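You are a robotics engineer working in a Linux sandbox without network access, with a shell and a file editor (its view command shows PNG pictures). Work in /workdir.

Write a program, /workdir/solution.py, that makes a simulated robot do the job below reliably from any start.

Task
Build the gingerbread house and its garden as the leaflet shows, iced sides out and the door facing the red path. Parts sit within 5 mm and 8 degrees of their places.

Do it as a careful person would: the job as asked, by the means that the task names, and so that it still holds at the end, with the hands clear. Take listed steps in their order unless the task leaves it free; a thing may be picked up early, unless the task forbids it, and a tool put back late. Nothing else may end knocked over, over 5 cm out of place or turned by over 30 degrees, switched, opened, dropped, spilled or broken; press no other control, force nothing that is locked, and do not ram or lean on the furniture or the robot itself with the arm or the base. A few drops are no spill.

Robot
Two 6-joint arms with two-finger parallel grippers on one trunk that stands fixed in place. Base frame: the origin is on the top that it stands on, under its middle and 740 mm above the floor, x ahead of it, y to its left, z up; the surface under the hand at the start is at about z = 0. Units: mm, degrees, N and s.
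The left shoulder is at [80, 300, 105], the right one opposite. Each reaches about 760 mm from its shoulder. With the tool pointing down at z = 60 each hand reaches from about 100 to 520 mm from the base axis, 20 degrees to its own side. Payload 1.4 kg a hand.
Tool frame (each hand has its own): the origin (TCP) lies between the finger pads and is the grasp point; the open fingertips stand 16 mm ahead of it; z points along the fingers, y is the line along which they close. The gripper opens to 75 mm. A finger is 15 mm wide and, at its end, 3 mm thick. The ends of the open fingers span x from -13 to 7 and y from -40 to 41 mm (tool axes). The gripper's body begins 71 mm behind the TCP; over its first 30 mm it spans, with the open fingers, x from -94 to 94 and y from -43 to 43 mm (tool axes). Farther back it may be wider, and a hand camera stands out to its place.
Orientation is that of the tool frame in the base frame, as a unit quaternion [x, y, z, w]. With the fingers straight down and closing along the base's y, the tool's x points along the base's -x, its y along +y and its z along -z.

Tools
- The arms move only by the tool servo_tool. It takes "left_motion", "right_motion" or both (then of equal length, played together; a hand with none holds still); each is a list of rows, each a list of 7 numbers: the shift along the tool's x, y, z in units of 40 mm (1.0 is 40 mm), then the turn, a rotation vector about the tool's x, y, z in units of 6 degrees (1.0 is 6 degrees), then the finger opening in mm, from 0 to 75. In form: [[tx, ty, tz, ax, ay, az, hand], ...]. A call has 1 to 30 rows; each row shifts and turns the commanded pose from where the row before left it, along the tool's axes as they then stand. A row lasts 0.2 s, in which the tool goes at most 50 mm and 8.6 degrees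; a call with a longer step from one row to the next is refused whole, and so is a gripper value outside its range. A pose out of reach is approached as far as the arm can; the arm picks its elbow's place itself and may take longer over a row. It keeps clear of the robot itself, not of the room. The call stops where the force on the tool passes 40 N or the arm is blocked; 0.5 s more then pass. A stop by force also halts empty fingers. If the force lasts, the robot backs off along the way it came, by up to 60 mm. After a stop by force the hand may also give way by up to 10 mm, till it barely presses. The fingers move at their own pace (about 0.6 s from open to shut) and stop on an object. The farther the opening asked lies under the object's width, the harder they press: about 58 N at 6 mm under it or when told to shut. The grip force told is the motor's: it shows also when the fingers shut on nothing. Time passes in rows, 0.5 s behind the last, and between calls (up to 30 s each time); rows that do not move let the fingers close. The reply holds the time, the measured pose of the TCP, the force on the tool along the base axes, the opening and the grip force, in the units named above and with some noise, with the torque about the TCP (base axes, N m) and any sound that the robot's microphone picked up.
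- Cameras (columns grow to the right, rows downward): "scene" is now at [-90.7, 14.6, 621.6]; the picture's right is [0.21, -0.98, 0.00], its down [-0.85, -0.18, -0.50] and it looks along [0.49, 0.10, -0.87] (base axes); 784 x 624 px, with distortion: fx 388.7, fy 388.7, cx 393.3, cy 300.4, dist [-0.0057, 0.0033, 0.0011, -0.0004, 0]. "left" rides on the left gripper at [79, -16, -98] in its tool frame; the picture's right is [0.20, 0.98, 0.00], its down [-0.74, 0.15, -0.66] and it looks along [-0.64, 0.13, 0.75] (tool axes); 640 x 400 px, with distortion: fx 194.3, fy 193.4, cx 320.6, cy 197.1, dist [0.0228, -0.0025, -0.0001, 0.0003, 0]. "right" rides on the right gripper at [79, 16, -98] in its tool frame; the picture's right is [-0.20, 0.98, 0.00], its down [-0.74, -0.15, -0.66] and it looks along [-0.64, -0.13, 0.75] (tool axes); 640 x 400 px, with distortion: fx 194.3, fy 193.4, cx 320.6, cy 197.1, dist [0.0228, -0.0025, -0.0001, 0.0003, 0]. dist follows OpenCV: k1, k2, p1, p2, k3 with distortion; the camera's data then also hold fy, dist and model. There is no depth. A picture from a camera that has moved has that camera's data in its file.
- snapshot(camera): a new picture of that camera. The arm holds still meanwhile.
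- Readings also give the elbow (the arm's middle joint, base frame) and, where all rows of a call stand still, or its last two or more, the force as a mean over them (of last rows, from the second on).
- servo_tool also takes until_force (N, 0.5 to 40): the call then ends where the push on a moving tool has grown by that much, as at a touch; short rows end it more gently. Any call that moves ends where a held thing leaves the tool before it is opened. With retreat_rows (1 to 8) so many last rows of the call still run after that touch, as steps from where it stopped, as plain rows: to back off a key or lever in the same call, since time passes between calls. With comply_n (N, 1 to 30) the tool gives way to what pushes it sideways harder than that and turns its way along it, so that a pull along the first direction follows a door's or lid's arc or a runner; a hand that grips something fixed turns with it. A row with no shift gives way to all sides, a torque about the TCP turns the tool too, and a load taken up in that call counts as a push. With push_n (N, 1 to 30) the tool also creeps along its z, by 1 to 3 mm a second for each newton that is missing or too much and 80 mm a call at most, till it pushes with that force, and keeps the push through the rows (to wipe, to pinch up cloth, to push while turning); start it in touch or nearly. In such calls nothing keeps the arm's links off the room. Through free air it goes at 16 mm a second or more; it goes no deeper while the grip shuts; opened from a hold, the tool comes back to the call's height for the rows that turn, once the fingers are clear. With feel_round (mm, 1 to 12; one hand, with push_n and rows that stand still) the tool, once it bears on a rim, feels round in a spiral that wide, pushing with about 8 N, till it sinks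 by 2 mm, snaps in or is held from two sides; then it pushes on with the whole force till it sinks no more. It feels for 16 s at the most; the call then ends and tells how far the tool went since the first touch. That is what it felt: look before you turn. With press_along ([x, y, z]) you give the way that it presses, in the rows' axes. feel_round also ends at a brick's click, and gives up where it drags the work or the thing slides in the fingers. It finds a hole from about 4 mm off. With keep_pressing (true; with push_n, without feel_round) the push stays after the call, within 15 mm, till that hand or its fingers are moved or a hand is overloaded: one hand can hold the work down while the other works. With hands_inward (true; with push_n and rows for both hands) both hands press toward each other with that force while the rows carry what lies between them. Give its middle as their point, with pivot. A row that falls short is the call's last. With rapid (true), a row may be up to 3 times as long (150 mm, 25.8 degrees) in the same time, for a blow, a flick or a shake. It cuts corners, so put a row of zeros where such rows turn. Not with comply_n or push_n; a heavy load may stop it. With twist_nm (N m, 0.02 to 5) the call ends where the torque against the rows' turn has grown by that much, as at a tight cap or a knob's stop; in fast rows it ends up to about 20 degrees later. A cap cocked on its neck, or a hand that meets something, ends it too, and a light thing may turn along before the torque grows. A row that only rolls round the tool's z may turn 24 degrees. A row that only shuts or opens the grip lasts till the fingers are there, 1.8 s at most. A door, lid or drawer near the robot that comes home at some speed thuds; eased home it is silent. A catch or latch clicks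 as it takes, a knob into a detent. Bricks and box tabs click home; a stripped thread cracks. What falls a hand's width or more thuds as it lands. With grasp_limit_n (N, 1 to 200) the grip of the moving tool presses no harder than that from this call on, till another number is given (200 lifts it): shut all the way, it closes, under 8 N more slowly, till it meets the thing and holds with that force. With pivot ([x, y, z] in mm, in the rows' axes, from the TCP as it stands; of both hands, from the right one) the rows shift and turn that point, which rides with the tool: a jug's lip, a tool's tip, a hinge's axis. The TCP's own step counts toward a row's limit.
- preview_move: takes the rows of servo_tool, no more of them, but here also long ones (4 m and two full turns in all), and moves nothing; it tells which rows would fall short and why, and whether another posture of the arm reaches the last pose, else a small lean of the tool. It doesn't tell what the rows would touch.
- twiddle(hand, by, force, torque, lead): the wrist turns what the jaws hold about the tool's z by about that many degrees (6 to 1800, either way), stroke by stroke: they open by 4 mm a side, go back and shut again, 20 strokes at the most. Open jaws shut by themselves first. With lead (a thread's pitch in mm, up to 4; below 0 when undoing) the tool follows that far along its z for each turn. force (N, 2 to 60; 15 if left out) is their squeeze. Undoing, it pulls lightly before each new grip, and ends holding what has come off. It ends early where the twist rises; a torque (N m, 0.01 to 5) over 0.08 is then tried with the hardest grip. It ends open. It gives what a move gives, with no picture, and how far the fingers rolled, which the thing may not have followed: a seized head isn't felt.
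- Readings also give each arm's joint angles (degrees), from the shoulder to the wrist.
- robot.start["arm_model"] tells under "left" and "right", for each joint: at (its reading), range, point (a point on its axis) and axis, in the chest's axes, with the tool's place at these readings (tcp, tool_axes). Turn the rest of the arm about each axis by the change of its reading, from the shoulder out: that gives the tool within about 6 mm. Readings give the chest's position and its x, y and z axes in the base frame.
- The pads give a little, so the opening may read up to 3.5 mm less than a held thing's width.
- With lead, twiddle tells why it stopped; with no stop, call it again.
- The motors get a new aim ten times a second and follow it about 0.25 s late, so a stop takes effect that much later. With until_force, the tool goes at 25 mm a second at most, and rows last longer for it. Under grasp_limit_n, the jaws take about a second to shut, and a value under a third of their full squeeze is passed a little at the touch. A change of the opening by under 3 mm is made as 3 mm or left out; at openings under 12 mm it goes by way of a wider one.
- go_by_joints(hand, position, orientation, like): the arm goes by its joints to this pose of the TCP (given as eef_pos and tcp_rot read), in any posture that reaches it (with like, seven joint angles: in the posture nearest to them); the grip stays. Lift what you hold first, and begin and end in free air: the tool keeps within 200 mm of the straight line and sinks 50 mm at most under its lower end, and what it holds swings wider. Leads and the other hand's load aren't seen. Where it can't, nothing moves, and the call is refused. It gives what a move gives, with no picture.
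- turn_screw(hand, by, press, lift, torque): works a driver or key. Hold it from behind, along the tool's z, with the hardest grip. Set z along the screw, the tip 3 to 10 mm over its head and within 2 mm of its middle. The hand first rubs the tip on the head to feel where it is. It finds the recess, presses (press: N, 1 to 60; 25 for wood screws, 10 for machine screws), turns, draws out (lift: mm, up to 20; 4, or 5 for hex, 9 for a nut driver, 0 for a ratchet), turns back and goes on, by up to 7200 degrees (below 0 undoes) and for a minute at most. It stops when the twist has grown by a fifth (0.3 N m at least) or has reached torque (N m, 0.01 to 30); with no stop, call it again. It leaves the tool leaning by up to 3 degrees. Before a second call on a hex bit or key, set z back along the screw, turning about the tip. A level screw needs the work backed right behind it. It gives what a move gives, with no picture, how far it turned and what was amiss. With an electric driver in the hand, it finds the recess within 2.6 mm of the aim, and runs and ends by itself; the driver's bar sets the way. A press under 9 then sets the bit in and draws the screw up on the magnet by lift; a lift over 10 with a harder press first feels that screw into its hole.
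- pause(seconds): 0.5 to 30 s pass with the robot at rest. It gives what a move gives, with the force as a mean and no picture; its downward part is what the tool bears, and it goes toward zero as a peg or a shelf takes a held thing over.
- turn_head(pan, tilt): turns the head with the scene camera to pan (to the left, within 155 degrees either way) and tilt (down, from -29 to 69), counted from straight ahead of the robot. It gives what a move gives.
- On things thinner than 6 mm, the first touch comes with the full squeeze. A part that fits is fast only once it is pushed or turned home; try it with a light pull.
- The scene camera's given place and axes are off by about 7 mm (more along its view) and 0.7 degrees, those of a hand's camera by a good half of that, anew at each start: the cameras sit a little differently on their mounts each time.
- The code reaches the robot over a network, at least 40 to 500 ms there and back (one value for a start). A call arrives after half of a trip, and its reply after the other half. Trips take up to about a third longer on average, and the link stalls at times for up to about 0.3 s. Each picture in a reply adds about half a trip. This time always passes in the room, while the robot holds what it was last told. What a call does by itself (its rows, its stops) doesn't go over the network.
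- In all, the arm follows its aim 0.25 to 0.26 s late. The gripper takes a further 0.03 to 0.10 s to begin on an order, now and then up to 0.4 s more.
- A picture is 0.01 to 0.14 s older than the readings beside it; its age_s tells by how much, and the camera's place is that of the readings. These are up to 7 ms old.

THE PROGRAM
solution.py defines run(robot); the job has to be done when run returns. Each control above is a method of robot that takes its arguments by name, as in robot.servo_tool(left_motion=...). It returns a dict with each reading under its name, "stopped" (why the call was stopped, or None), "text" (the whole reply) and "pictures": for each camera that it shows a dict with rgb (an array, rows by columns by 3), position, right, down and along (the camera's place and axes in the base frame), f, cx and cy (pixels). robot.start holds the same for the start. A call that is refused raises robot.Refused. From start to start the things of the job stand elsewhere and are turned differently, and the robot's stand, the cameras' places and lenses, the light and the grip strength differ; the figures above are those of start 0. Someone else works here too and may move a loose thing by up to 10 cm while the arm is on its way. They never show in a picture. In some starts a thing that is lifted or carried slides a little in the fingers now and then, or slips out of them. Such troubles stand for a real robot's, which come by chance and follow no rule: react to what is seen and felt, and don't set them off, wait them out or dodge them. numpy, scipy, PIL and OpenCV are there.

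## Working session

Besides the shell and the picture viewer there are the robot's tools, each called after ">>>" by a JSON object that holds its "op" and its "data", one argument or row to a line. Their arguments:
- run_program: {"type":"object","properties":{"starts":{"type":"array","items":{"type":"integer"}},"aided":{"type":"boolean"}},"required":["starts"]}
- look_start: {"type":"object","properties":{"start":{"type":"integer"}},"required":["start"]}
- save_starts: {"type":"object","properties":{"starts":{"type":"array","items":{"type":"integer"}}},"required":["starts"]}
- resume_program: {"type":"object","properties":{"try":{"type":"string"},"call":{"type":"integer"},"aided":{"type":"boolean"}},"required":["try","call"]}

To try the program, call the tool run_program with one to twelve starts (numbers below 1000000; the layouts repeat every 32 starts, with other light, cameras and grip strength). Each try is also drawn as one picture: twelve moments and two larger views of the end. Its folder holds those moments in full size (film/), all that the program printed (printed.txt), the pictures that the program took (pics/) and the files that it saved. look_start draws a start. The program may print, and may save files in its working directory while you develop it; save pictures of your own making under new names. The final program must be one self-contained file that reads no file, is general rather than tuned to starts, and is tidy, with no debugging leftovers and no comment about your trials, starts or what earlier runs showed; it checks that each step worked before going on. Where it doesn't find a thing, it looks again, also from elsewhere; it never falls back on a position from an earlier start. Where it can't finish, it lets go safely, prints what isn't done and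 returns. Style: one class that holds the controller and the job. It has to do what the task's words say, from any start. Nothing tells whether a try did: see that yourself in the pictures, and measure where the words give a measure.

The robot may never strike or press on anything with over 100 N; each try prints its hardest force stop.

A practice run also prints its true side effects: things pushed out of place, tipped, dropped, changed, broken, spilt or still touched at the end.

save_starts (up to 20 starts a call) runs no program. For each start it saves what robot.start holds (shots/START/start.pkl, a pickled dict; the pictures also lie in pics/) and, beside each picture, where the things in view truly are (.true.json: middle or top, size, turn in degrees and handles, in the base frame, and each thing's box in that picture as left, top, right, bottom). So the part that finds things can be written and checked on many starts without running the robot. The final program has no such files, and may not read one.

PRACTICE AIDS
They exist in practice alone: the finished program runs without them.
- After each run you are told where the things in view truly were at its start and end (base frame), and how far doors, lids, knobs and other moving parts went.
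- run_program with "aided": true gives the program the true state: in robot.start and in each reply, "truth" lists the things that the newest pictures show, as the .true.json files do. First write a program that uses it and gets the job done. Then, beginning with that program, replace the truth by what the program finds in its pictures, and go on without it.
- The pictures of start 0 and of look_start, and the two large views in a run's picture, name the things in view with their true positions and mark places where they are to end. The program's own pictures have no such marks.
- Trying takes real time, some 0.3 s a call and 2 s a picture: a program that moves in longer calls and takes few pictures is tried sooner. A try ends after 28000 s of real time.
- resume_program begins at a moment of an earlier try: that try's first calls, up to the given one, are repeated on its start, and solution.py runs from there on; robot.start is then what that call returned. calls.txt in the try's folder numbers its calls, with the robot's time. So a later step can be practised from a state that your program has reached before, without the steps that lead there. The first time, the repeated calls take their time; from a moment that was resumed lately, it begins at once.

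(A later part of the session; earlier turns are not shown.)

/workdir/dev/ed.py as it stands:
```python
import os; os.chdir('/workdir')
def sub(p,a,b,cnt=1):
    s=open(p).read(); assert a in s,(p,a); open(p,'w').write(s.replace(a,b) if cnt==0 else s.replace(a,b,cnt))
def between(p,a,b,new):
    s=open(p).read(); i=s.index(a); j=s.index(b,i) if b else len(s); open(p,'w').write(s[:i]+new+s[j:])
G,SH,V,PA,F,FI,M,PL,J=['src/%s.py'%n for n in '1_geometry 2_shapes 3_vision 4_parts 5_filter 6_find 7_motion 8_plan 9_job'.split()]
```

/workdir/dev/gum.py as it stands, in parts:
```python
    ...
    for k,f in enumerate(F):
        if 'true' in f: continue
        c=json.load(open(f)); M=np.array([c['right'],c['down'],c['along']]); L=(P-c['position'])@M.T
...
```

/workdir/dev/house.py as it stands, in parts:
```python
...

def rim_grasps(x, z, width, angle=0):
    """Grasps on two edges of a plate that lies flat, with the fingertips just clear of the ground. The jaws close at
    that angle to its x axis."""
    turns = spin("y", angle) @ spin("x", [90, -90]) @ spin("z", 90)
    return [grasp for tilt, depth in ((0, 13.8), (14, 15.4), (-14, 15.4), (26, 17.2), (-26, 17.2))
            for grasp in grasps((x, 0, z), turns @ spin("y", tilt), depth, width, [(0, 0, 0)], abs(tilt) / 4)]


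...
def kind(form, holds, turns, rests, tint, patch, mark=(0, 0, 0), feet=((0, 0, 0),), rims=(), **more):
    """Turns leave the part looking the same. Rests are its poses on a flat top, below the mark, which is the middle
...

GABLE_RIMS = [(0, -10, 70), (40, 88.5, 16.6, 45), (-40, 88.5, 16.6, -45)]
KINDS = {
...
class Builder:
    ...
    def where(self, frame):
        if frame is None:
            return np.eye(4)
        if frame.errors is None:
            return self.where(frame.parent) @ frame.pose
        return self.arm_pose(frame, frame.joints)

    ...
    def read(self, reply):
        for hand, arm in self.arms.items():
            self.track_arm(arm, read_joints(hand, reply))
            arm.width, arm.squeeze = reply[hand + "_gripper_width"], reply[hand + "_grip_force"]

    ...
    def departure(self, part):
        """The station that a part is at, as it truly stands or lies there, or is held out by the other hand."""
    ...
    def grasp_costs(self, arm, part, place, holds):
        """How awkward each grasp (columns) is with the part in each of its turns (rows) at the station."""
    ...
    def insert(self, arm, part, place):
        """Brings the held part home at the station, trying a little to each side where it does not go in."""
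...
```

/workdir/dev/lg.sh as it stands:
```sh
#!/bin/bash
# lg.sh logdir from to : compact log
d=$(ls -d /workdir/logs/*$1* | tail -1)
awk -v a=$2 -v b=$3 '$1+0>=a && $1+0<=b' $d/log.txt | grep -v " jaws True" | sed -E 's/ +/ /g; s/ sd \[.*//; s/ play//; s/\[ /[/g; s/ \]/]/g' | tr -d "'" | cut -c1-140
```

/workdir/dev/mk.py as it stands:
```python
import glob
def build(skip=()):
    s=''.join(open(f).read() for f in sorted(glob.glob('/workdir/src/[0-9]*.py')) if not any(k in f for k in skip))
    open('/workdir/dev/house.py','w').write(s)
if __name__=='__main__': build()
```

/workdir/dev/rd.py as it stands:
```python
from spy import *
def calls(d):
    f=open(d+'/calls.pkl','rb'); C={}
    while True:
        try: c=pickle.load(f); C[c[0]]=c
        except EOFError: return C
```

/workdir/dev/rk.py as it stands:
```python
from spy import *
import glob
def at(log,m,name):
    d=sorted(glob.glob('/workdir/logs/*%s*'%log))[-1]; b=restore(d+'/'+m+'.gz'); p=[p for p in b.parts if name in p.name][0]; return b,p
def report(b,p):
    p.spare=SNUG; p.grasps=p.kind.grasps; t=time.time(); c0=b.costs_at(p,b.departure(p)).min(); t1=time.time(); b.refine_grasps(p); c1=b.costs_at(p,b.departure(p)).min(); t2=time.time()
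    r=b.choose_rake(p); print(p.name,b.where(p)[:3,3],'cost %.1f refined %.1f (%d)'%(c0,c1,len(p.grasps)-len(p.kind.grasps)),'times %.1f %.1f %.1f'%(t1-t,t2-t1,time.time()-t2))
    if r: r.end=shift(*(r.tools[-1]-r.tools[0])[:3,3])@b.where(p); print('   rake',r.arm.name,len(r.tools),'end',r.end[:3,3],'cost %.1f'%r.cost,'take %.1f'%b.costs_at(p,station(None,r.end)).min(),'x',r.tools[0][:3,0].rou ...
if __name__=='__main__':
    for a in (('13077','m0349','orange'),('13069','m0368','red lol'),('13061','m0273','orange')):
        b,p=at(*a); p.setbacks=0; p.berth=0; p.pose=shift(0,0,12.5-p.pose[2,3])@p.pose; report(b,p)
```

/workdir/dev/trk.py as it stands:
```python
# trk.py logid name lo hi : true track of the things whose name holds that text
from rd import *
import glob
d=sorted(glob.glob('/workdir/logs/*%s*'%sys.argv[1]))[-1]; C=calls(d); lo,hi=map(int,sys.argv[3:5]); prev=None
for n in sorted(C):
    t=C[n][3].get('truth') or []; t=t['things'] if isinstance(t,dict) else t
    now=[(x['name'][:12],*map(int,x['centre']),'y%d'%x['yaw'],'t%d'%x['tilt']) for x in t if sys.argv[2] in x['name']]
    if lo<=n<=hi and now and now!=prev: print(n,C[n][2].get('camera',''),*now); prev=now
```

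View /tmp/v.png

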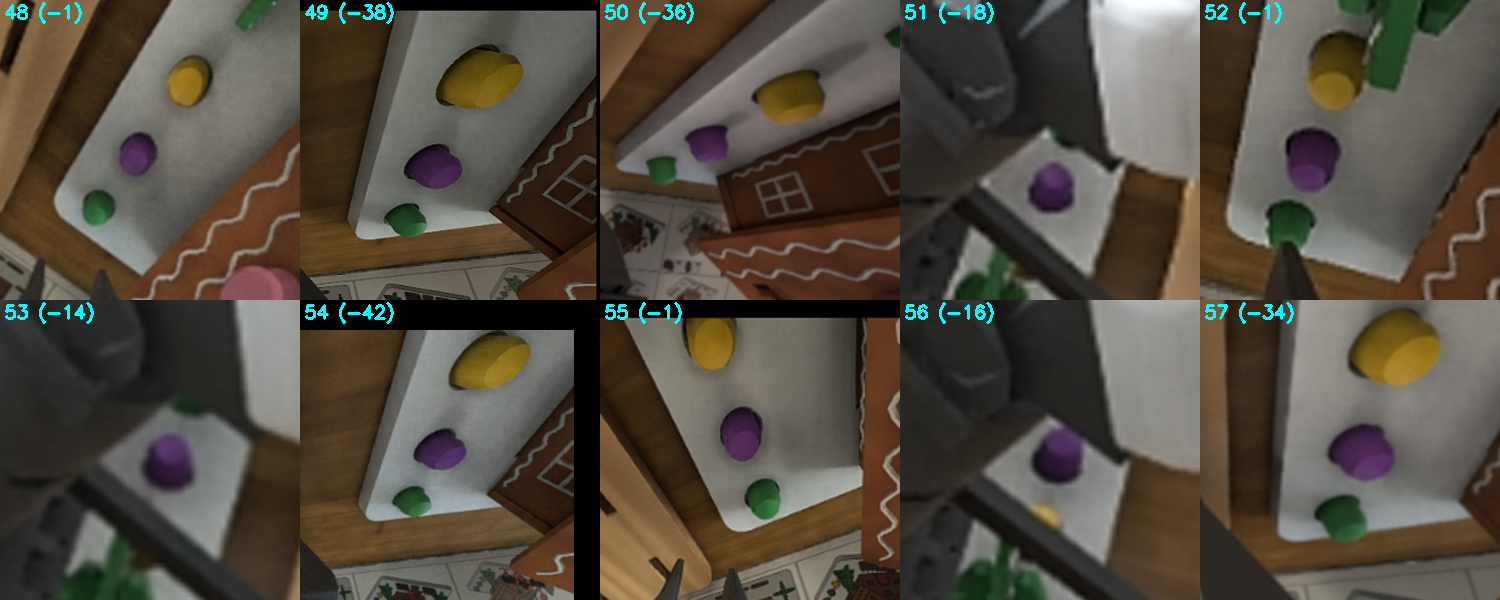

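```bash
cd /workdir/dev; sed -i "s/if 'true' in f: continue/if 'true' in f or 'scene' in f: continue/" gum.py; python gum.py 037; grep -h "MOVE\|PUT\|TROUBLE\|plan\|gone\|RAKE" ../logs/*_14267/log.txt | cut -c1-110 | awk '$1<200 || ($1>340 && $1<720)'; ./lg.sh 14267 636 660 | cut -c1-170; echo; ./lg.sh 14325 212 290 | cut -c1-170 | grep -v "see .* board"
```

```text
102 t185 MOVE roof [200.5 108.   21.8]
111 t203 plan roof left cost 23.4 spare 16 3.3s
134 t251 PUT roof > table [ 1.6 -1.9  2.3 -0.2 -0.  -0.1]
135 t251 MOVE yellow gumdrop [243.  214.9  33.3]
144 t268 plan yellow gumdrop right cost 51.9 spare 8 25.0s
172 t347 PUT yellow gumdrop > table [-1.7  1.2 -2.1 -0.3  0.3 -0.1]
173 t347 MOVE wall [436.6 411.5  39.9]
173 t347 plan wall left cost 20.3 spare 16 0.2s
341 t679 MOVE orange lollipop [319.5   4.   11.5]
350 t694 RAKE orange lollipop left 16 cost 26
363 t743 MOVE orange lollipop [472.5  -1.5   9.1]
374 t763 plan orange lollipop left cost 41.7 spare 8 27.2s
402 t839 PUT orange lollipop > table [-0.3  2.2  0.3  1.5 -0.9  0.9]
403 t839 MOVE orange lollipop [369.3 366.8  24.8]
412 t854 plan orange lollipop left cost 14.9 spare 16 1.0s
449 t923 PUT orange lollipop > orange lollipop [ 0.7 -1.  -0.9  1.1  1.  -0.4]
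450 t923 MOVE red lollipop [ 477.1 -337.     9.7]
461 t941 plan red lollipop right cost 31.0 spare 16 22.0s
483 t1003 PUT red lollipop > table [-0.8  0.3  0.3 -0.2  0.5 -0.6]
484 t1003 MOVE red lollipop [315.2 -62.4  26. ]
493 t1019 plan red lollipop right cost 12.6 spare 16 0.7s
533 t1089 PUT red lollipop > red lollipop [ 4.2  4.5  0.3 -5.3  5.3 -0.6]
543 t1108 MOVE red lollipop [372.5 262.9  40.1]
543 t1108 plan red lollipop left cost 4.0 spare 16 1.5s
578 t1170 PUT red lollipop > red lollipop [ 0.2 -3.3  0.1  2.6  0.1  0.7]
585 t1179 MOVE green gumdrop [ 295.8 -173.3   30.4]
585 t1179 plan green gumdrop right cost 10.2 spare 16 0.5s
612 t1231 PUT green gumdrop > green gumdrop [-0.5  1.2 -0.3 -1.1 -4.9  0.2]
613 t1231 MOVE purple gumdrop [ 298.2 -109.9   30.5]
613 t1231 plan purple gumdrop right cost 8.8 spare 16 0.8s
641 t1292 PUT purple gumdrop > purple gumdrop [-0.5  2.1 -0.5 -3.1 -0.7  0. ]
642 t1292 MOVE yellow gumdrop [ 258.7 -243.1   27.2]
648 t1301 TROUBLE the yellow gumdrop is not where it was seen
649 t1301 MOVE yellow gumdrop [ 266.1 -180.    27.2]
658 t1314 plan yellow gumdrop right cost 38.5 spare 16 24.4s
679 t1374 PUT yellow gumdrop > table [ 0.8  0.8  1.8 -0.1 -0.5  0.2]
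680 t1374 MOVE yellow gumdrop [ 148.4 -158.8   16.3]
689 t1388 plan yellow gumdrop right cost 8.5 spare 16 0.6s
715 t1436 PUT yellow gumdrop > yellow gumdrop [-1.  -0.4 -0.2  0.  -0.2 -0.1]
716 t1436 MOVE roof [197.  469.1  26. ]
 636 settle glide right 10 at [387. 42.2 35.6] lag [0.4 -0.1 0.3] F [-1.5 -1. -1.5] w 16.0 f11 
 637 see right board True [n159 q0.76 e55 b-0,0, n160 q0.77 e58 b-0,0] d [-1.7 0.6 0. -0.1 -0.2 0.4]
 637 see right purple gumdrop True [n25 q0.87 e12 b0,-0,0, n25 q0.83 e11 b-0,-0,-0] d [-0. 0. -0. -0.3 0.1 -0.5]
 637 height [-1.] of 11 [0.7 -0. -1. -0. 0.2 -0.8]
 637 height [-1.] of 11 [0.7 -0. -1. -0. 0.2 -0.8]
 637 release purple gumdrop purple gumdrop err [0.7 -0. -1. -0. 0.2 -0.8]
 638 grip release right 1 at [388.3 41.9 35.7] lag [0.8 0.3 0.8] F [-2.8 -2.9 -1.5] w 21.8 f0 
 639 grip release right 1 at [388.6 41.8 35.8] lag [1. 0.2 0.9] F [0.2 -0.1 0.1] w 32.8 f0 
 640 settle glide right 13 at [387. 42.2 62.9] lag [0. 0.2 -1.7] F [-2.4 -3. -1.7] w 32.8 f0 
 641 see right board True [n153 q0.74 e51 b-0,0, n153 q0.73 e51 b-0,0] d [-0.4 0. -0.2 -0.1 -0.1 0.1]
 641 see right purple gumdrop True [n27 q0.85 e9 b2,1, n28 q0.89 e11 b2,1] d [-0.6 2.2 -0.5 -3.1 -0.8 0.1]
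641 t1292 PUT purple gumdrop > purple gumdrop [-0.5 2.1 -0.5 -3.1 -0.7 0.]
642 t1292 MOVE yellow gumdrop [258.7 -243.1 27.2]
 644 travel reaches right 17 at [255.8 -280. 108.8] lag [0.1 2.9 3.5] F [2.1 2.4 3.] w 32.8 f0 
 647 travel reaches right 5 at [249.3 -279.8 82.2] lag [3. 1.8 3.7] F [-0.6 0.5 1.6] w 32.8 f0 
648 t1301 TROUBLE the yellow gumdrop is not where it was seen
 649 found yellow gumdrop scene [266.1 -180. 27.2]
649 t1301 MOVE yellow gumdrop [266.1 -180. 27.2]
 651 travel reaches right 11 at [299.4 -194. 80.7] lag [-3.4 -2.3 -0.4] F [-0.5 -2. -0.3] w 32.8 f0 
 652 found yellow gumdrop right [269.8 -178.6 26.3]
 654 travel reaches right 7 at [256.6 -220.3 75.9] lag [3.3 2.2 2.7] F [1.8 1.8 0.5] w 32.8 f0 
 655 see right yellow gumdrop True [n71 q0.83 e26 b-0,-0, n71 q0.84 e27 b-0,-0] d [0.6 0.9 1. 0.2 0. 0.6]
 657 travel reaches right 14 at [306.2 -180.3 95.1] lag [1.5 0.6 6.3] F [-0.1 0.1 1.6] w 32.8 f0 
 658 see right yellow gumdrop True [n58 q0.85 e24 b1,-0, n56 q0.88 e26 b1,-0] d [-0.2 -1.2 -0.9 -0.2 -0.1 -0.5]
658 t1314 plan yellow gumdrop right cost 38.5 spare 16 24.4s
 660 settle travel right 24 at [270.1 -192.7 63.6] lag [1. 1.3 1.3] F [-1.7 -0.7 0.2] w 32.8 f0 

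 212 settle glide left 22 at [401.6 189.9 159.8] lag [-0.4 0.1 0.8] F [-1.5 -0.1 -0.6] w 20.6 f0 
 213 see left back gable True [n90 q0.79 e33 b-0,0, n89 q0.79 e33 b-0,0] d [-0.4 0.9 -0. 0.7 -0.3 0.]
213 t395 PUT back gable > back gable [-0.3 0.8 0. 0.7 -0.3 0.]
214 t395 MOVE front gable [384.5 581.4 67.9]
214 t395 plan front gable left cost 5.2 spare 16 0.0s
 216 settle travel left 27 at [380.6 579.8 158.2] lag [0.4 -1.1 0.9] F [-2.9 -2.7 -2.3] w 20.6 f0 
 217 see left front gable True [n96 q0.71 e28 b0,-1, n97 q0.73 e27 b-0,-0] d [-0.4 0.8 -0.7 -0.3 0.1 -0.2]
 218 settle glide left 15 at [381.1 581.9 113.5] lag [1.4 -0.3 1.6] F [0.5 1.3 1.] w 20.6 f0 
 219 see left front gable True [n139 q0.73 e43 b1,1, n140 q0.71 e42 b1,0] d [0.3 -0.7 0.5 0. -0. 0.]
 220 grip pick left 1 at [380.5 582.3 113.] lag [1.1 -0.2 1.5] F [0.3 -1. -0.1] w 5.2 f16 
 221 settle glide left 16 at [378.7 580.6 139.8] lag [-0.8 -1.8 -3.] F [-1. -1. -2.3] w 5.2 f16 
 222 see left front gable True [n142 q0.72 e44 b-0,-0,0, n140 q0.76 e49 b-0,-0,-0] d [-0.7 -0. -0.2 0. 0.3 0.1]
 224 settle travel left 31 at [370.2 454.5 247.2] lag [0. 0. 0.] F [1.1 2.1 1.1] w 0.0 f42 stopped in row 6 (left hand): the held thing left
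224 t415 TROUBLE the front gable slipped out of the left hand
 225 found front gable scene [442. 435.6 20.]
225 t415 MOVE front gable [442. 435.6 20.]
 227 travel reaches left 8 at [448.5 452.8 84.7] lag [0.6 1.5 6.8] F [-0.1 0.1 1.7] w 30.1 f0 
 228 found front gable left [440.9 441.2 19.9]
 230 travel reaches left 8 at [461.4 444.4 85.9] lag [1.3 3.9 -2.] F [3.8 2.3 0.1] w 30.1 f0 
 231 see left front gable True [n260 q0.66 e60 b-0,-0, n261 q0.66 e61 b-0,-0] d [0.3 0.2 1. -0.2 -0. 0.2]
 233 travel reaches left 16 at [458.8 456.2 131.1] lag [0.2 -0.9 1.4] F [-5.6 -5.4 -1.7] w 30.1 f0 
 234 see left front gable True [n169 q0.72 e54 b0,0, n168 q0.71 e52 b-0,0] d [-0.4 0.2 -1.4 0.1 0.2 -0.1]
 237 settle travel left 36 at [419.7 384.7 50.3] lag [-0.8 -0.1 -1.5] F [-2.4 1.1 0.3] w 32.9 f0 
 238 see left front gable True [n172 q0.77 e62 b-0,-0, n171 q0.78 e65 b-1,0] d [0.7 1.1 -2.3 0.2 0.4 0.3]
 239 settle glide left 10 at [422.3 384.5 37.7] lag [1.3 -0.4 1.5] F [0.2 0. -0.3] w 32.9 f0 
 240 see left front gable True [n166 q0.75 e57 b-1,0, n166 q0.75 e58 b-1,0] d [-0. -0. 0.5 0. -0. 0.]
 241 settle glide left 9 at [422.1 384.8 36.3] lag [1.1 0.3 0.3] F [-0.6 0.4 -1.2] w 32.9 f0 
 242 grip pick left 1 at [422. 384.6 36.3] lag [1. 0.1 0.3] F [-0.9 0. 0.4] w 15.0 f8 
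 243 settle glide left 14 at [420.5 384.3 54.6] lag [-0.5 -0.4 -1.6] F [-1.4 0.2 -1.4] w 14.3 f14 
 244 see left front gable True [n163 q0.43 e4 b-1,-1,-0, n179 q0.67 e46 b-0,-0,2] d [-2. -13.7 -0.2 -5.3 0.8 -7.2]
 246 settle travel left 35 at [362.4 263.2 270.1] lag [0. 0. 0.] F [0.5 0.7 -3.] w 0.0 f0 stopped in row 11 (left hand): the held thing left
246 t453 TROUBLE the front gable slipped out of the left hand
 247 found front gable scene [447.7 263.9 20.9]
247 t453 MOVE front gable [447.7 263.9 20.9]
 249 travel reaches left 15 at [462.9 309.1 89.1] lag [-3.3 -1.2 3.3] F [-2. -0.2 -0.5] w 30.1 f0 
 250 found front gable left [442.6 269.9 25.]
 252 travel reaches left 8 at [440. 308.6 80.1] lag [1.9 0.3 -1.8] F [4.6 0.7 0.9] w 30.1 f0 
 253 see left front gable True [n188 q0.79 e63 b-1,0, n189 q0.82 e69 b-1,0] d [-0.4 -0.5 1.7 0.2 -0. 0.1]
 255 travel reaches left 8 at [444.7 289.6 107.] lag [0.6 3.1 -2.2] F [-0.7 -0.4 0.2] w 30.1 f0 
 256 see left front gable True [n169 q0.86 e71 b-1,-0, n169 q0.86 e72 b-1,-0] d [-0.1 -0.3 1.4 -0.2 -0.1 -0.1]
 258 settle travel left 24 at [441.6 335.2 70.] lag [3.9 -0.6 -1.5] F [5.6 0.1 0.7] w 74.9 f0 
 259 see left front gable True [n126 q0.82 e53 b-0,0, n128 q0.82 e54 b-0,0] d [-0.7 0.2 -0.6 0.1 0. -0.]
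 260 settle glide left 22 at [434.9 337.9 33.4] lag [-2.4 1. 4.3] F [-0.8 -1.4 1.] w 74.9 f0 
 261 see left front gable True [n158 q0.64 e32 b-1,-1, n153 q0.69 e38 b-0,-0] d [-0.8 -1.1 0.2 0.1 0.1 -0.5]
 262 settle glide left 9 at [435.4 337.9 33.8] lag [-2.1 1.4 5.1] F [-4.7 -0.5 0.6] w 74.9 f0 
 263 grip pick left 1 at [434. 338.5 35.3] lag [-3.5 2. 6.6] F [0.2 0.8 1.4] w 0.0 f32 
 264 grip pick left 1 at [427.7 336.9 37.9] lag [-9.9 0.3 8.9] F [-0.8 0. 3.] w 74.9 f0 
 265 settle glide left 22 at [441.7 336.5 70.8] lag [4.7 0.1 -0.3] F [-8.9 1.3 -2.8] w 74.9 f0 
265 t492 TROUBLE the fingers missed the front gable
266 t492 MOVE front gable [442.2 268.6 24.6]
 268 travel reaches left 16 at [449.6 291.8 83.8] lag [-5.8 1.5 3.8] F [4.3 1.7 1.8] w 74.9 f0 
 269 found front gable left [447.6 267.7 14.6]
 271 travel reaches left 6 at [460.6 290.5 73.7] lag [-6.8 2.4 -2.1] F [6.3 1. 1.1] w 74.9 f0 
 272 see left front gable True [n198 q0.76 e61 b-1,-0, n199 q0.75 e61 b-1,-0] d [0.7 -0.2 1.9 -0. -0.2 -0.1]
 274 travel reaches left 14 at [424.1 309. 127.3] lag [-3.1 1.4 -1.6] F [2.1 -0.5 -0.9] w 74.9 f0 
 275 see left front gable True [n202 q0.76 e64 b-0,-0, n202 q0.76 e65 b-0,0] d [0.7 0.1 -0.9 -0.1 0.1 0.]
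 278 settle travel left 41 at [445.6 330.2 59.7] lag [-8.2 0.9 2.2] F [1.3 -0.4 0.7] w 74.9 f0 
 279 see left front gable True [n132 q0.92 e68 b-1,-0, n132 q0.92 e68 b-1,-0] d [-0.5 -0.2 -0.4 0.2 0.1 -0.1]
 280 settle glide left 22 at [452.7 328.7 27.4] lag [-0.3 -0.1 0.3] F [-5.2 -0.6 -1.2] w 74.9 f0 
 281 see left front gable True [n152 q0.82 e64 b-1,-0, n152 q0.82 e64 b-1,-0] d [-0.3 -0.4 0.3 -0. 0. -0.1]
 282 settle glide left 9 at [452.3 328.6 27.6] lag [-0.8 0. 0.2] F [-0.2 -1.2 1.4] w 74.9 f0 
 283 grip pick left 1 at [450.9 328.1 28.3] lag [-2.2 -0.5 0.8] F [6. 1.1 2.2] w 66.8 f9 
 284 settle glide left 13 at [452.5 329.3 43.1] lag [-0.5 0.8 -4.3] F [-7.1 -0.2 -3.3] w 65.8 f12 
 285 see left front gable True [n145 q0.84 e63 b-0,-0,-1, n144 q0.84 e64 b-0,-0,-1] d [0.2 0. 0.4 -0. 1.6 0.1]
 288 settle travel left 45 at [273.1 -14.7 187.3] lag [-0.4 1.4 -0.3] F [-0.6 0.2 -0.8] w 65.8 f12 
 289 see left front gable True [n145 q0.83 e62 b-1,-0,-1, n145 q0.84 e64 b-1,-0,-1] d [0. -0.1 0. 0.1 0.2 -0.2]
289 t540 plan front gable right cost 7.3 spare 16 0.1s
```

View /tmp/v.png

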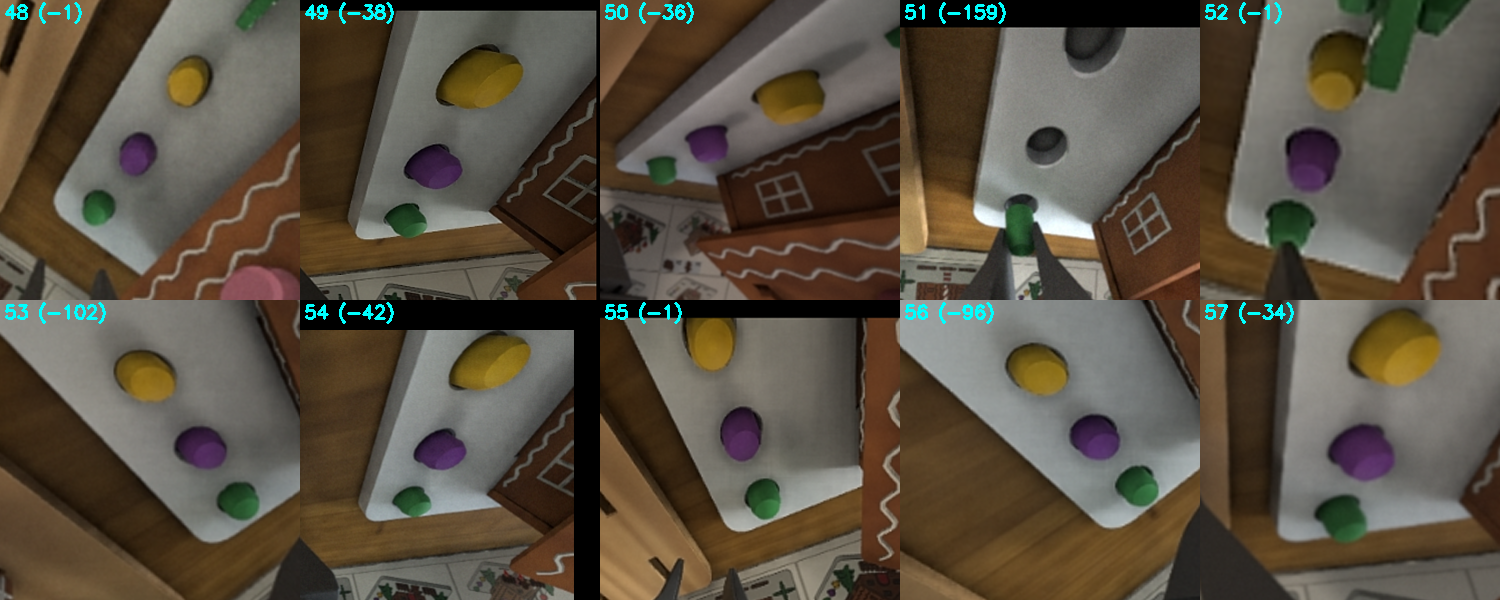

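```bash
cd /workdir/dev; export OMP_NUM_THREADS=1; cat > /tmp/r4.py <<'E'
import sys; sys.path.insert(0,'/workdir/dev')
from rk import *
for n in ('0238','0259','0279'):
    b,p=at('14325','s'+n,'front gable'); R=p.kind.rims; print(n,b.where(p)[:3,3],b.where(p)[:3,2].round(2),b.where(p)[:3,1].round(2).tolist())
    for p.spare in (ROOMY,SNUG):
      for arm in b.arms.values():
        c=b.grasp_costs(arm,p,b.departure(p),R)[0]
        print('  ',p.spare,arm.name,[(R[k].width,round(c[k],1)) for k in np.argsort(c)[:7] if c[k]<99])
E
python /tmp/r4.py; grep -l "grip pick .* w 1[45]\.[0-9] f" ../logs/*/log.txt | head; python trk.py 14325 "front gable" 236 268
```

```text
0238 [416.6 487.2  19.7] [ 0.5 -0.9  0. ] [0.01, 0.01, 1.0]
   16.0 left [(16.6, np.float64(9.1)), (16.6, np.float64(11.5)), (16.6, np.float64(14.0)), (70, np.float64(14.8)), (70, np.float64(15.6)), (16.6, np.float64(17.4)), (16.6, np.float64(20.9))]
   16.0 right []
   8.0 left [(16.6, np.float64(8.8)), (16.6, np.float64(11.1)), (16.6, np.float64(11.4)), (16.6, np.float64(12.0)), (70, np.float64(14.8)), (70, np.float64(15.6)), (70, np.float64(20.9))]
   8.0 right []
0259 [436.3 319.5  16.9] [ 0.1 -1.   0.1] [0.23, 0.18, 0.96]
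   16.0 left [(70, np.float64(23.8)), (70, np.float64(24.1)), (70, np.float64(27.8)), (70, np.float64(29.4)), (70, np.float64(37.1)), (70, np.float64(50.9))]
   16.0 right []
   8.0 left [(70, np.float64(23.8)), (70, np.float64(24.1)), (70, np.float64(27.8)), (70, np.float64(29.4)), (70, np.float64(37.1)), (70, np.float64(50.9))]
   8.0 right []
0279 [450.2 319.5  13.9] [-0. -1.  0.] [0.21, 0.01, 0.98]
   16.0 left [(70, np.float64(13.5)), (70, np.float64(15.9)), (70, np.float64(19.9)), (70, np.float64(27.7)), (70, np.float64(43.0))]
   16.0 right []
   8.0 left [(70, np.float64(13.5)), (70, np.float64(15.9)), (70, np.float64(19.9)), (70, np.float64(27.7)), (70, np.float64(43.0))]
   8.0 right []
../logs/31143053_10312/log.txt
../logs/31143055_10328/log.txt
../logs/31143055_10336/log.txt
../logs/31143108_10348/log.txt
../logs/31143111_10372/log.txt
../logs/31143121_10381/log.txt
../logs/31143122_10389/log.txt
../logs/31161600_11710/log.txt
../logs/31161601_11718/log.txt
../logs/31161601_11726/log.txt
236  ('front gable', 454, 441, 20, 'y28', 't90')
243  ('front gable', 452, 438, 29, 'y27', 't84')
246  ('front gable', 456, 267, 24, 'y5', 't81')
247 scene ('front gable', 456, 268, 24, 'y5', 't81')
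260  ('front gable', 456, 267, 23, 'y5', 't82')
262  ('front gable', 456, 267, 22, 'y5', 't83')
263  ('front gable', 460, 267, 19, 'y0', 't84')
264  ('front gable', 462, 266, 14, 'y-3', 't89')
265  ('front gable', 462, 266, 13, 'y-2', 't89')
```

```bash
cd /workdir/dev; cat > e7.py <<'E'
from ed import *
sub(PA,"def rim_grasps(x, z, width, angle=0):","def rim_grasps(x, z, width, angle=0, cost=0.0):")
sub(PA,"[(0, 0, 0)], abs(tilt) / 4)]","[(0, 0, 0)], cost + abs(tilt) / 4)]")
sub(PA,"GABLE_RIMS = [(0, -10, 70), (40, 88.5, 16.6, 45), (-40, 88.5, 16.6, -45)]","GABLE_RIMS = [(0, -10, 70), (40, 88.5, 16.6, 45, 25), (-40, 88.5, 16.6, -45, 25)]  # It droops when held by a peg.")
E
python e7.py; python mk.py; cat ../src/3_vision.py; python -m pyflakes house.py 2>&1 | head; awk 'length>130' house.py | wc -l
```

```text
# ---------------------------------------------------------------- pictures

CHANNEL_MIX = np.array([[0.33, 0.33, 0.33], [1.3, -1.3, 0], [0, 0.5, -0.5]], np.float32)
OUTLINE_BIAS = 0.35  # pixels by which a whole outline may look too wide or too narrow
HAND_LENS = dict(focal=np.full(2, 194.0), centre=np.array([320, 200]), distortion=np.zeros(5), size=np.array([640, 400]))


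def make_view(picture, camera):
    image = cv2.GaussianBlur(np.asarray(picture["rgb"], np.float32), (0, 0), 0.6)
    focal = np.array([picture["f"], picture.get("fy", picture["f"])])
    return Record(camera=camera, image=image, log=np.log(cv2.GaussianBlur(image, (0, 0), 0.6) + 12), maps={},
                  focal=focal, centre=np.array([picture["cx"], picture["cy"]]), size=np.array(image.shape[1::-1]),
                  distortion=np.asarray(picture.get("dist", np.zeros(5)), float))


def halved(view):
    """The view at half its resolution, for things that fill it."""
    if "half" not in view.maps:
        picture = dict(rgb=cv2.resize(view.image, None, fx=0.5, fy=0.5, interpolation=cv2.INTER_AREA), dist=view.distortion,
                       **dict(zip(("f", "fy", "cx", "cy"), np.r_[view.focal, view.centre - 0.5] / 2)))
        view.maps["half"] = make_view(picture, view.camera)
    return view.maps["half"]


def picture_pose(picture):
    pose = shift(*picture["position"])
    pose[:3, :3] = Rotation.from_matrix(np.transpose([picture[k] for k in ("right", "down", "along")])).as_matrix()
    return pose


def project(view, points):
    x, y = np.moveaxis(np.clip(points[..., :2] / np.maximum(points[..., 2:], 1e-3), -2.4, 2.4), -1, 0)
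    k1, k2, p1, p2, k3 = view.distortion
    r = x * x + y * y
    gain = 1 + r * (k1 + r * (k2 + r * k3))
    bent = [x * gain + 2 * p1 * x * y + p2 * (r + 2 * x * x), y * gain + p1 * (r + 2 * y * y) + 2 * p2 * x * y]
    return np.stack(bent, -1) * view.focal + view.centre


def sight_lines(view, pixels):
    matrix = np.array([[view.focal[0], 0, view.centre[0]], [0, view.focal[1], view.centre[1]], [0, 0, 1]])
    flat = cv2.undistortPoints(np.asarray(pixels, float).reshape(-1, 1, 2), matrix, view.distortion).reshape(-1, 2)
    return np.c_[flat, np.ones(len(flat))]


def in_picture(view, points, border=5):
    pixels = project(view, points)
    inside = (pixels > border) & (pixels < view.size - 1 - border)
    return inside.all(-1) & (points[..., 2] > 25)


def sample(image, pixels):
    return cv2.remap(image, pixels.astype(np.float32), None, cv2.INTER_LINEAR, borderMode=cv2.BORDER_REPLICATE)


def linearise(view, pose, edges):
    """Pixels of edge samples, their outward normals, their pixels per mm, and the pixels' slopes by the twist."""
    points = apply(pose, edges["point"])
    pixels = project(view, points)
    slopes = np.stack([project(view, points + 0.1 * axis) - pixels for axis in pose[:3, :3].T], -1) / 0.1
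    along, out = (np.einsum("nij,nj->ni", slopes, edges[name]) for name in ("along", "out"))
    normals = unit(along[:, ::-1] * [1, -1])
    normals *= np.where(dot(normals, out) < 0, -1, 1)[:, None]
    return pixels, normals, length(along), np.concatenate([slopes, np.cross(edges["point"][:, None], slopes)], -1)


def facing_edges(view, pose, edges, most):
    """The edge samples that a camera could see, spread evenly over the picture; silhouettes become OUTLINE."""
    sight = inverse(pose)[:3, 3] - edges["point"]
    scale = view.focal[0] / length(sight)
    sight = unit(sight)
    face, flank, kind = dot(edges["face"], sight), dot(edges["flank"], sight), edges["kind"]
    silhouette = (face > 0) != (flank > 0)
    shows = np.select([kind == MARK, kind == LINE, kind == FOLD],
                      [face > 0.02, face * scale > 0.3, silhouette | (np.minimum(face, flank) * scale > 0.45)], silhouette)
    shows &= in_picture(view, apply(pose, edges["point"]))
    edges, sight, silhouette = edges[shows], sight[shows], silhouette[shows]
    smooth = edges["kind"] == ROUND
    edges["along"][smooth] = unit(np.cross(edges["out"][smooth], sight[smooth]))
    edges["kind"][silhouette | (edges["kind"] == MARK)] = OUTLINE
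    share = np.minimum(linearise(view, pose, edges)[2] * edges["step"] / 2.5, 1)
    share *= min(1, most / (share.sum() + 1))
    return edges[np.diff(np.floor(np.cumsum(share)), prepend=0) > 0]


def gradient(image):
    return np.stack([cv2.Sobel(image, -1, 1, 0), cv2.Sobel(image, -1, 0, 1)], -1) / 8


def response_map(view, key, blur):
    """Two channels per pixel: a colour's unit gradient, the doubled direction of any edge, or white lines."""
    if (key, blur) not in view.maps:
        if blur:
            response = cv2.GaussianBlur(response_map(view, key, 0), (0, 0), blur)
        elif key == "line":
            ridge = cv2.morphologyEx(view.log[..., 2].copy(), cv2.MORPH_TOPHAT, np.ones((7, 7), np.uint8))
            ridge = 1.3 * ridge ** 2 / (ridge ** 2 + 0.1) - 0.15
            response = np.dstack([ridge, ridge])
        elif key == "any":
            gx, gy = np.moveaxis(gradient(view.log @ CHANNEL_MIX.T), -1, 0)
            xx, yy, xy = dot(gx, gx), dot(gy, gy), dot(gx, gy)
            response = np.dstack([xx - yy, 2 * xy]) / (xx + yy + 0.05 ** 2)[..., None]
        else:
            slope = gradient(view.log @ CONTRAST_WEIGHTS[key].astype(np.float32))
            response = slope / np.sqrt(dot(slope, slope) + 0.07 ** 2)[..., None]
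        view.maps[key, blur] = response
    return view.maps[key, blur]


def edge_score(view, edges, normals, pixels, blur):
    """The mean response at the pixels (guesses x samples x 2) for each guess."""
    kind = edges["kind"]
    doubled = np.c_[normals[:, 0] ** 2 - normals[:, 1] ** 2, 2 * normals[:, 0] * normals[:, 1]]
    groups = [("any", kind != LINE, 0.45 * doubled), ("line", kind == LINE, np.full_like(normals, 0.5))]
    groups += [(c, (kind == OUTLINE) & (edges["colour"] == c), -0.7 * normals) for c in np.unique(edges["colour"])]
    score = np.zeros(len(pixels))
    for key, chosen, weights in groups:
        if chosen.any():
            values = sample(response_map(view, key, blur), pixels[:, chosen])
            score += values.reshape(len(pixels), -1) @ weights[chosen].ravel().astype(np.float32)
    return score / len(edges)


def search_edges(view, pose, root, edges, random):
    """A coarse-to-fine random search for the best state; the twist is root @ state, the prior a unit Gaussian."""
    best, elite = np.zeros(6), np.zeros((1, 6))
    blur, first = None, True
    while blur != 0.7:
        pixels, normals, _, slopes = linearise(view, pose @ from_twist(root @ best), edges)
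        slopes = slopes @ root
        _, gains, axes = np.linalg.svd(np.einsum("ni,nij->nj", normals, slopes), full_matrices=False)
        gains /= np.sqrt(len(edges))
        if blur is None:
            blur = next((b for b in (5.6, 2.8, 1.4) if gains[0] > 2.2 * b), 0.7)
        else:
            blur /= 2
        for reach in (2.0, 1.0):
            width = np.minimum(0.5, reach * blur / (gains + 1e-6)) / 2 if not first else np.full(6, 1.2)
            guesses = elite[random.integers(len(elite), size=1500 if first else 500)]
            guesses = np.vstack([elite, guesses + random.normal(size=guesses.shape) * width @ axes])
            moved = (guesses - best) @ slopes.reshape(-1, 6).T + pixels.ravel()
            scores = edge_score(view, edges, normals, moved.reshape(len(guesses), -1, 2), blur)
            elite = guesses[np.argsort(0.004 * dot(guesses, guesses) / (0.3 + blur) - scores)[:12]]
            first = False
        best = elite[0]
    return best


def measure_edges(view, edges, pixels, normals, reach):
    """Offset along its normal and strength (0 to 1) of the likeliest edge near each sample."""
    steps = np.arange(-7, 7.1, 0.5)
    lines = pixels[:, None] + steps[:, None] * normals[:, None]
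    profile = np.mean([sample(view.image, lines + k * (normals[:, ::-1] * [1, -1])[:, None]) for k in (-1, 0, 1)], 0)
    profile = profile / (profile[:, 9:-9].mean(1, keepdims=True) + 12)
    beside = {k: profile[:, 6 + k:len(steps) - 6 + k] for k in range(-6, 7)}
    slope = beside[1] - beside[-1]
    signed = -dot(slope, CONTRAST_WEIGHTS[edges["colour"]][:, None])
    unsigned = length(slope @ CHANNEL_MIX.T)
    outline = np.maximum(signed, 0) + 0.6 * unsigned * np.clip(1.6 + signed / (0.5 * unsigned + 0.02), 0.1, 1)
    ridge = sum(beside[0] + beside[1] / 2 + beside[-1] / 2 - beside[k] - beside[-k] for k in (3, 6))[..., 1:].mean(-1) / 7
    kind = edges["kind"][:, None]
    response = np.select([kind == OUTLINE, kind == LINE], [outline, np.maximum(ridge, 0)], 0.6 * unsigned)
    before, here, after = response[:, :-2], response[:, 1:-1], response[:, 2:]
    offsets = steps[7:-7] + 0.25 * np.clip((after - before) / np.maximum(2 * here - before - after, 1e-6), -1, 1)
    strength = here ** 2 / (here ** 2 + 0.05 ** 2) * ((here >= before) & (here > after))
    choice = np.arange(len(edges)), np.argmax(strength * here ** 0.3 * np.exp(-0.5 * (offsets / reach) ** 2), 1)
    return offsets[choice], strength[choice]


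def near_stripes(view, pose, edges):
    """Which edge samples of a candy stick at this pose have a red stripe beside them."""
    axis = (edges["point"][:, 2:] + np.arange(-14, 15, 2))[..., None] * UP
    colours = np.log(sample(view.image, project(view, apply(pose, axis))) / view.camera.white + 0.05)
    return (colours @ [1, -2.5, 1.5] > 0.2).any(1)


def fit_edges(view, pose, root, visible, strains, striped, random):
    """Fits a shape, seen at about this pose, to the picture; visible(pose) gives the edge samples in sight. The
    shape may be off by about each of the strains (3 x 3)."""
    edges = visible(pose)
    if len(edges) < 12:
        return None
    state = np.r_[search_edges(view, pose, root, edges[::len(edges) // 160 + 1], random), np.zeros(len(strains) + 1)]
    for step, reach in enumerate((2.0, 1.5, 1.2, 1.0, 1.0)):
        now = pose @ from_twist(root @ state[:6])
        if step in (0, 2):
            edges = visible(now)
            if len(edges) < 12:
                return None
        pixels, normals, _, slopes = linearise(view, now, edges)
        slopes = np.einsum("ni,nij->nj", normals, slopes)
        faults = np.c_[OUTLINE_BIAS * (edges["kind"] == OUTLINE), dot(edges["point"] @ strains, slopes[:, :3]).T]
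        offsets, strength = measure_edges(view, edges, pixels + normals * (faults @ state[6:, None]), normals, reach)
        share = np.where(edges["kind"] == FOLD, 0.5, 1.0)
        white, change = np.c_[slopes @ root, faults], 0 * state
        for _ in range(3):
            weights = share * strength / (1 + ((offsets - white @ change) / (0.6 * reach)) ** 2) ** 2
            weights *= min(1, 50 / len(edges)) / 0.4 ** 2
            change = np.linalg.solve(white.T * weights @ white + np.eye(len(state)), white.T @ (weights * offsets) - state)
        state = state + change
    hits = strength * np.exp(-0.5 * ((offsets - white @ change) / 0.7) ** 2)
    hits *= near_stripes(view, now, edges) if striped else 1
    shared = slopes.T * weights @ faults
    information = slopes.T * weights @ slopes
    information -= shared @ np.linalg.solve(faults.T * weights @ faults + np.eye(len(strains) + 1), shared.T)
    return Record(twist=root @ state[:6], information=information, edges=edges, hits=hits, faults=state[6:],
                  quality=share @ hits / share.sum(), evidence=share @ (hits - 0.4) - 0.25 * state @ state)


# Log ratios of red to green and of green to blue, in white light.
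TINTS = {"yellow": (0.23, 1.15), "orange": (0.56, 0.84), "red": (1.08, 0.04), "pink": (0.43, -0.13),
         "green": (-0.6, 0.56), "purple": (0.56, -0.66), "ginger": (0.48, 0.38), "table": (0.3, 0.54),
         "knot": (0.36, 0.7), "tray": (0.24, 0.34), "white": (0, 0), "cream": (0.14, 0.14)}


def tinted(view, tint, icing=1):
    """A mask of the pixels that have that tint, or one of those that it names, under icing so many pixels wide."""
    if icing not in view.maps:
        image = cv2.morphologyEx(view.image, cv2.MORPH_OPEN, np.ones((icing, icing)))
        ratios = -np.diff(np.log(image / view.camera.white + 0.05), axis=-1)
        view.maps[icing] = cdist(ratios.reshape(-1, 2) * [1.6, 1], np.array(list(TINTS.values())) * [1.6, 1]).argmin(1)
    mask = np.array([name in tint for name in TINTS], np.uint8)[view.maps[icing]].reshape(view.image.shape[:2])
    return cv2.morphologyEx(cv2.morphologyEx(mask, cv2.MORPH_OPEN, np.ones((2, 2))), cv2.MORPH_CLOSE, np.ones((5, 5)))


def blobs(view, tint):
    """Middles and areas, in pixels, of the patches of that tint."""
    _, _, stats, middles = cv2.connectedComponentsWithStats(tinted(view, tint))
    return middles[1:], stats[1:, cv2.CC_STAT_AREA]


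def behind_balls(eye, points, balls):
    rays = points - eye
    centres = balls[:, :3] - eye
    nearest = np.clip(unit(rays) @ centres.T, 0, length(rays)[:, None] - 1)
    gaps = dot(centres, centres) - 2 * nearest * (unit(rays) @ centres.T) + nearest ** 2
    return (gaps < (balls[:, 3] + 0.6) ** 2).any(1)


python3.13: No module named pyflakes
4
```

```bash
cd /workdir/dev; python - <<'E'
import ast,re,collections
src=open('house.py').read(); T=ast.parse(src)
loads=collections.Counter(n.id for n in ast.walk(T) if isinstance(n,ast.Name) and isinstance(n.ctx,ast.Load))
attrs=collections.Counter(n.attr for n in ast.walk(T) if isinstance(n,ast.Attribute) and isinstance(n.ctx,ast.Load))
for n in ast.walk(T):
    if isinstance(n,(ast.FunctionDef,ast.ClassDef)) and not loads[n.name] and not attrs[n.name]: print('def',n.name)
    if isinstance(n,ast.Name) and isinstance(n.ctx,ast.Store) and not loads[n.id] and n.id!='_': print('name',n.id,n.lineno)
    if isinstance(n,ast.Attribute) and isinstance(n.ctx,ast.Store) and not attrs[n.attr]: print('attr',n.attr,n.lineno)
    if isinstance(n,ast.Call) and getattr(n.func,'id',getattr(n.func,'attr','')) in('Record','dict','add_frame','update','station'):
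        for k in n.keywords:
            if k.arg and not attrs[k.arg]: print('field',k.arg,n.lineno)
    if isinstance(n,ast.FunctionDef):
        used={m.id for m in ast.walk(n) if isinstance(m,ast.Name) and isinstance(m.ctx,ast.Load)}
        for a in n.args.args:
            if a.arg not in used and a.arg!='self': print('arg',n.name,a.arg)
        for m in ast.walk(n):
            if isinstance(m,ast.Name) and isinstance(m.ctx,ast.Store) and m.id not in used and m.id!='_': print('local',n.name,m.id)
for i,l in enumerate(src.split('\n')):
    if len(l)>130: print(i+1,len(l))
E
grep -n "print(" house.py; grep -n "open(\|np.load\|pickle\|truth" house.py
```

```text
def aligned
def __init__
field hits 751
field faults 751
field rgb 564
field dist 564
1853 131
1994 132
2331 137
2484 136
2407:        print("Trying again:", trouble)
2511:                print("Giving up:", trouble)
2513:        print("Not in place: " + ", ".join(missing) if missing else "The house and its garden are built.")
```

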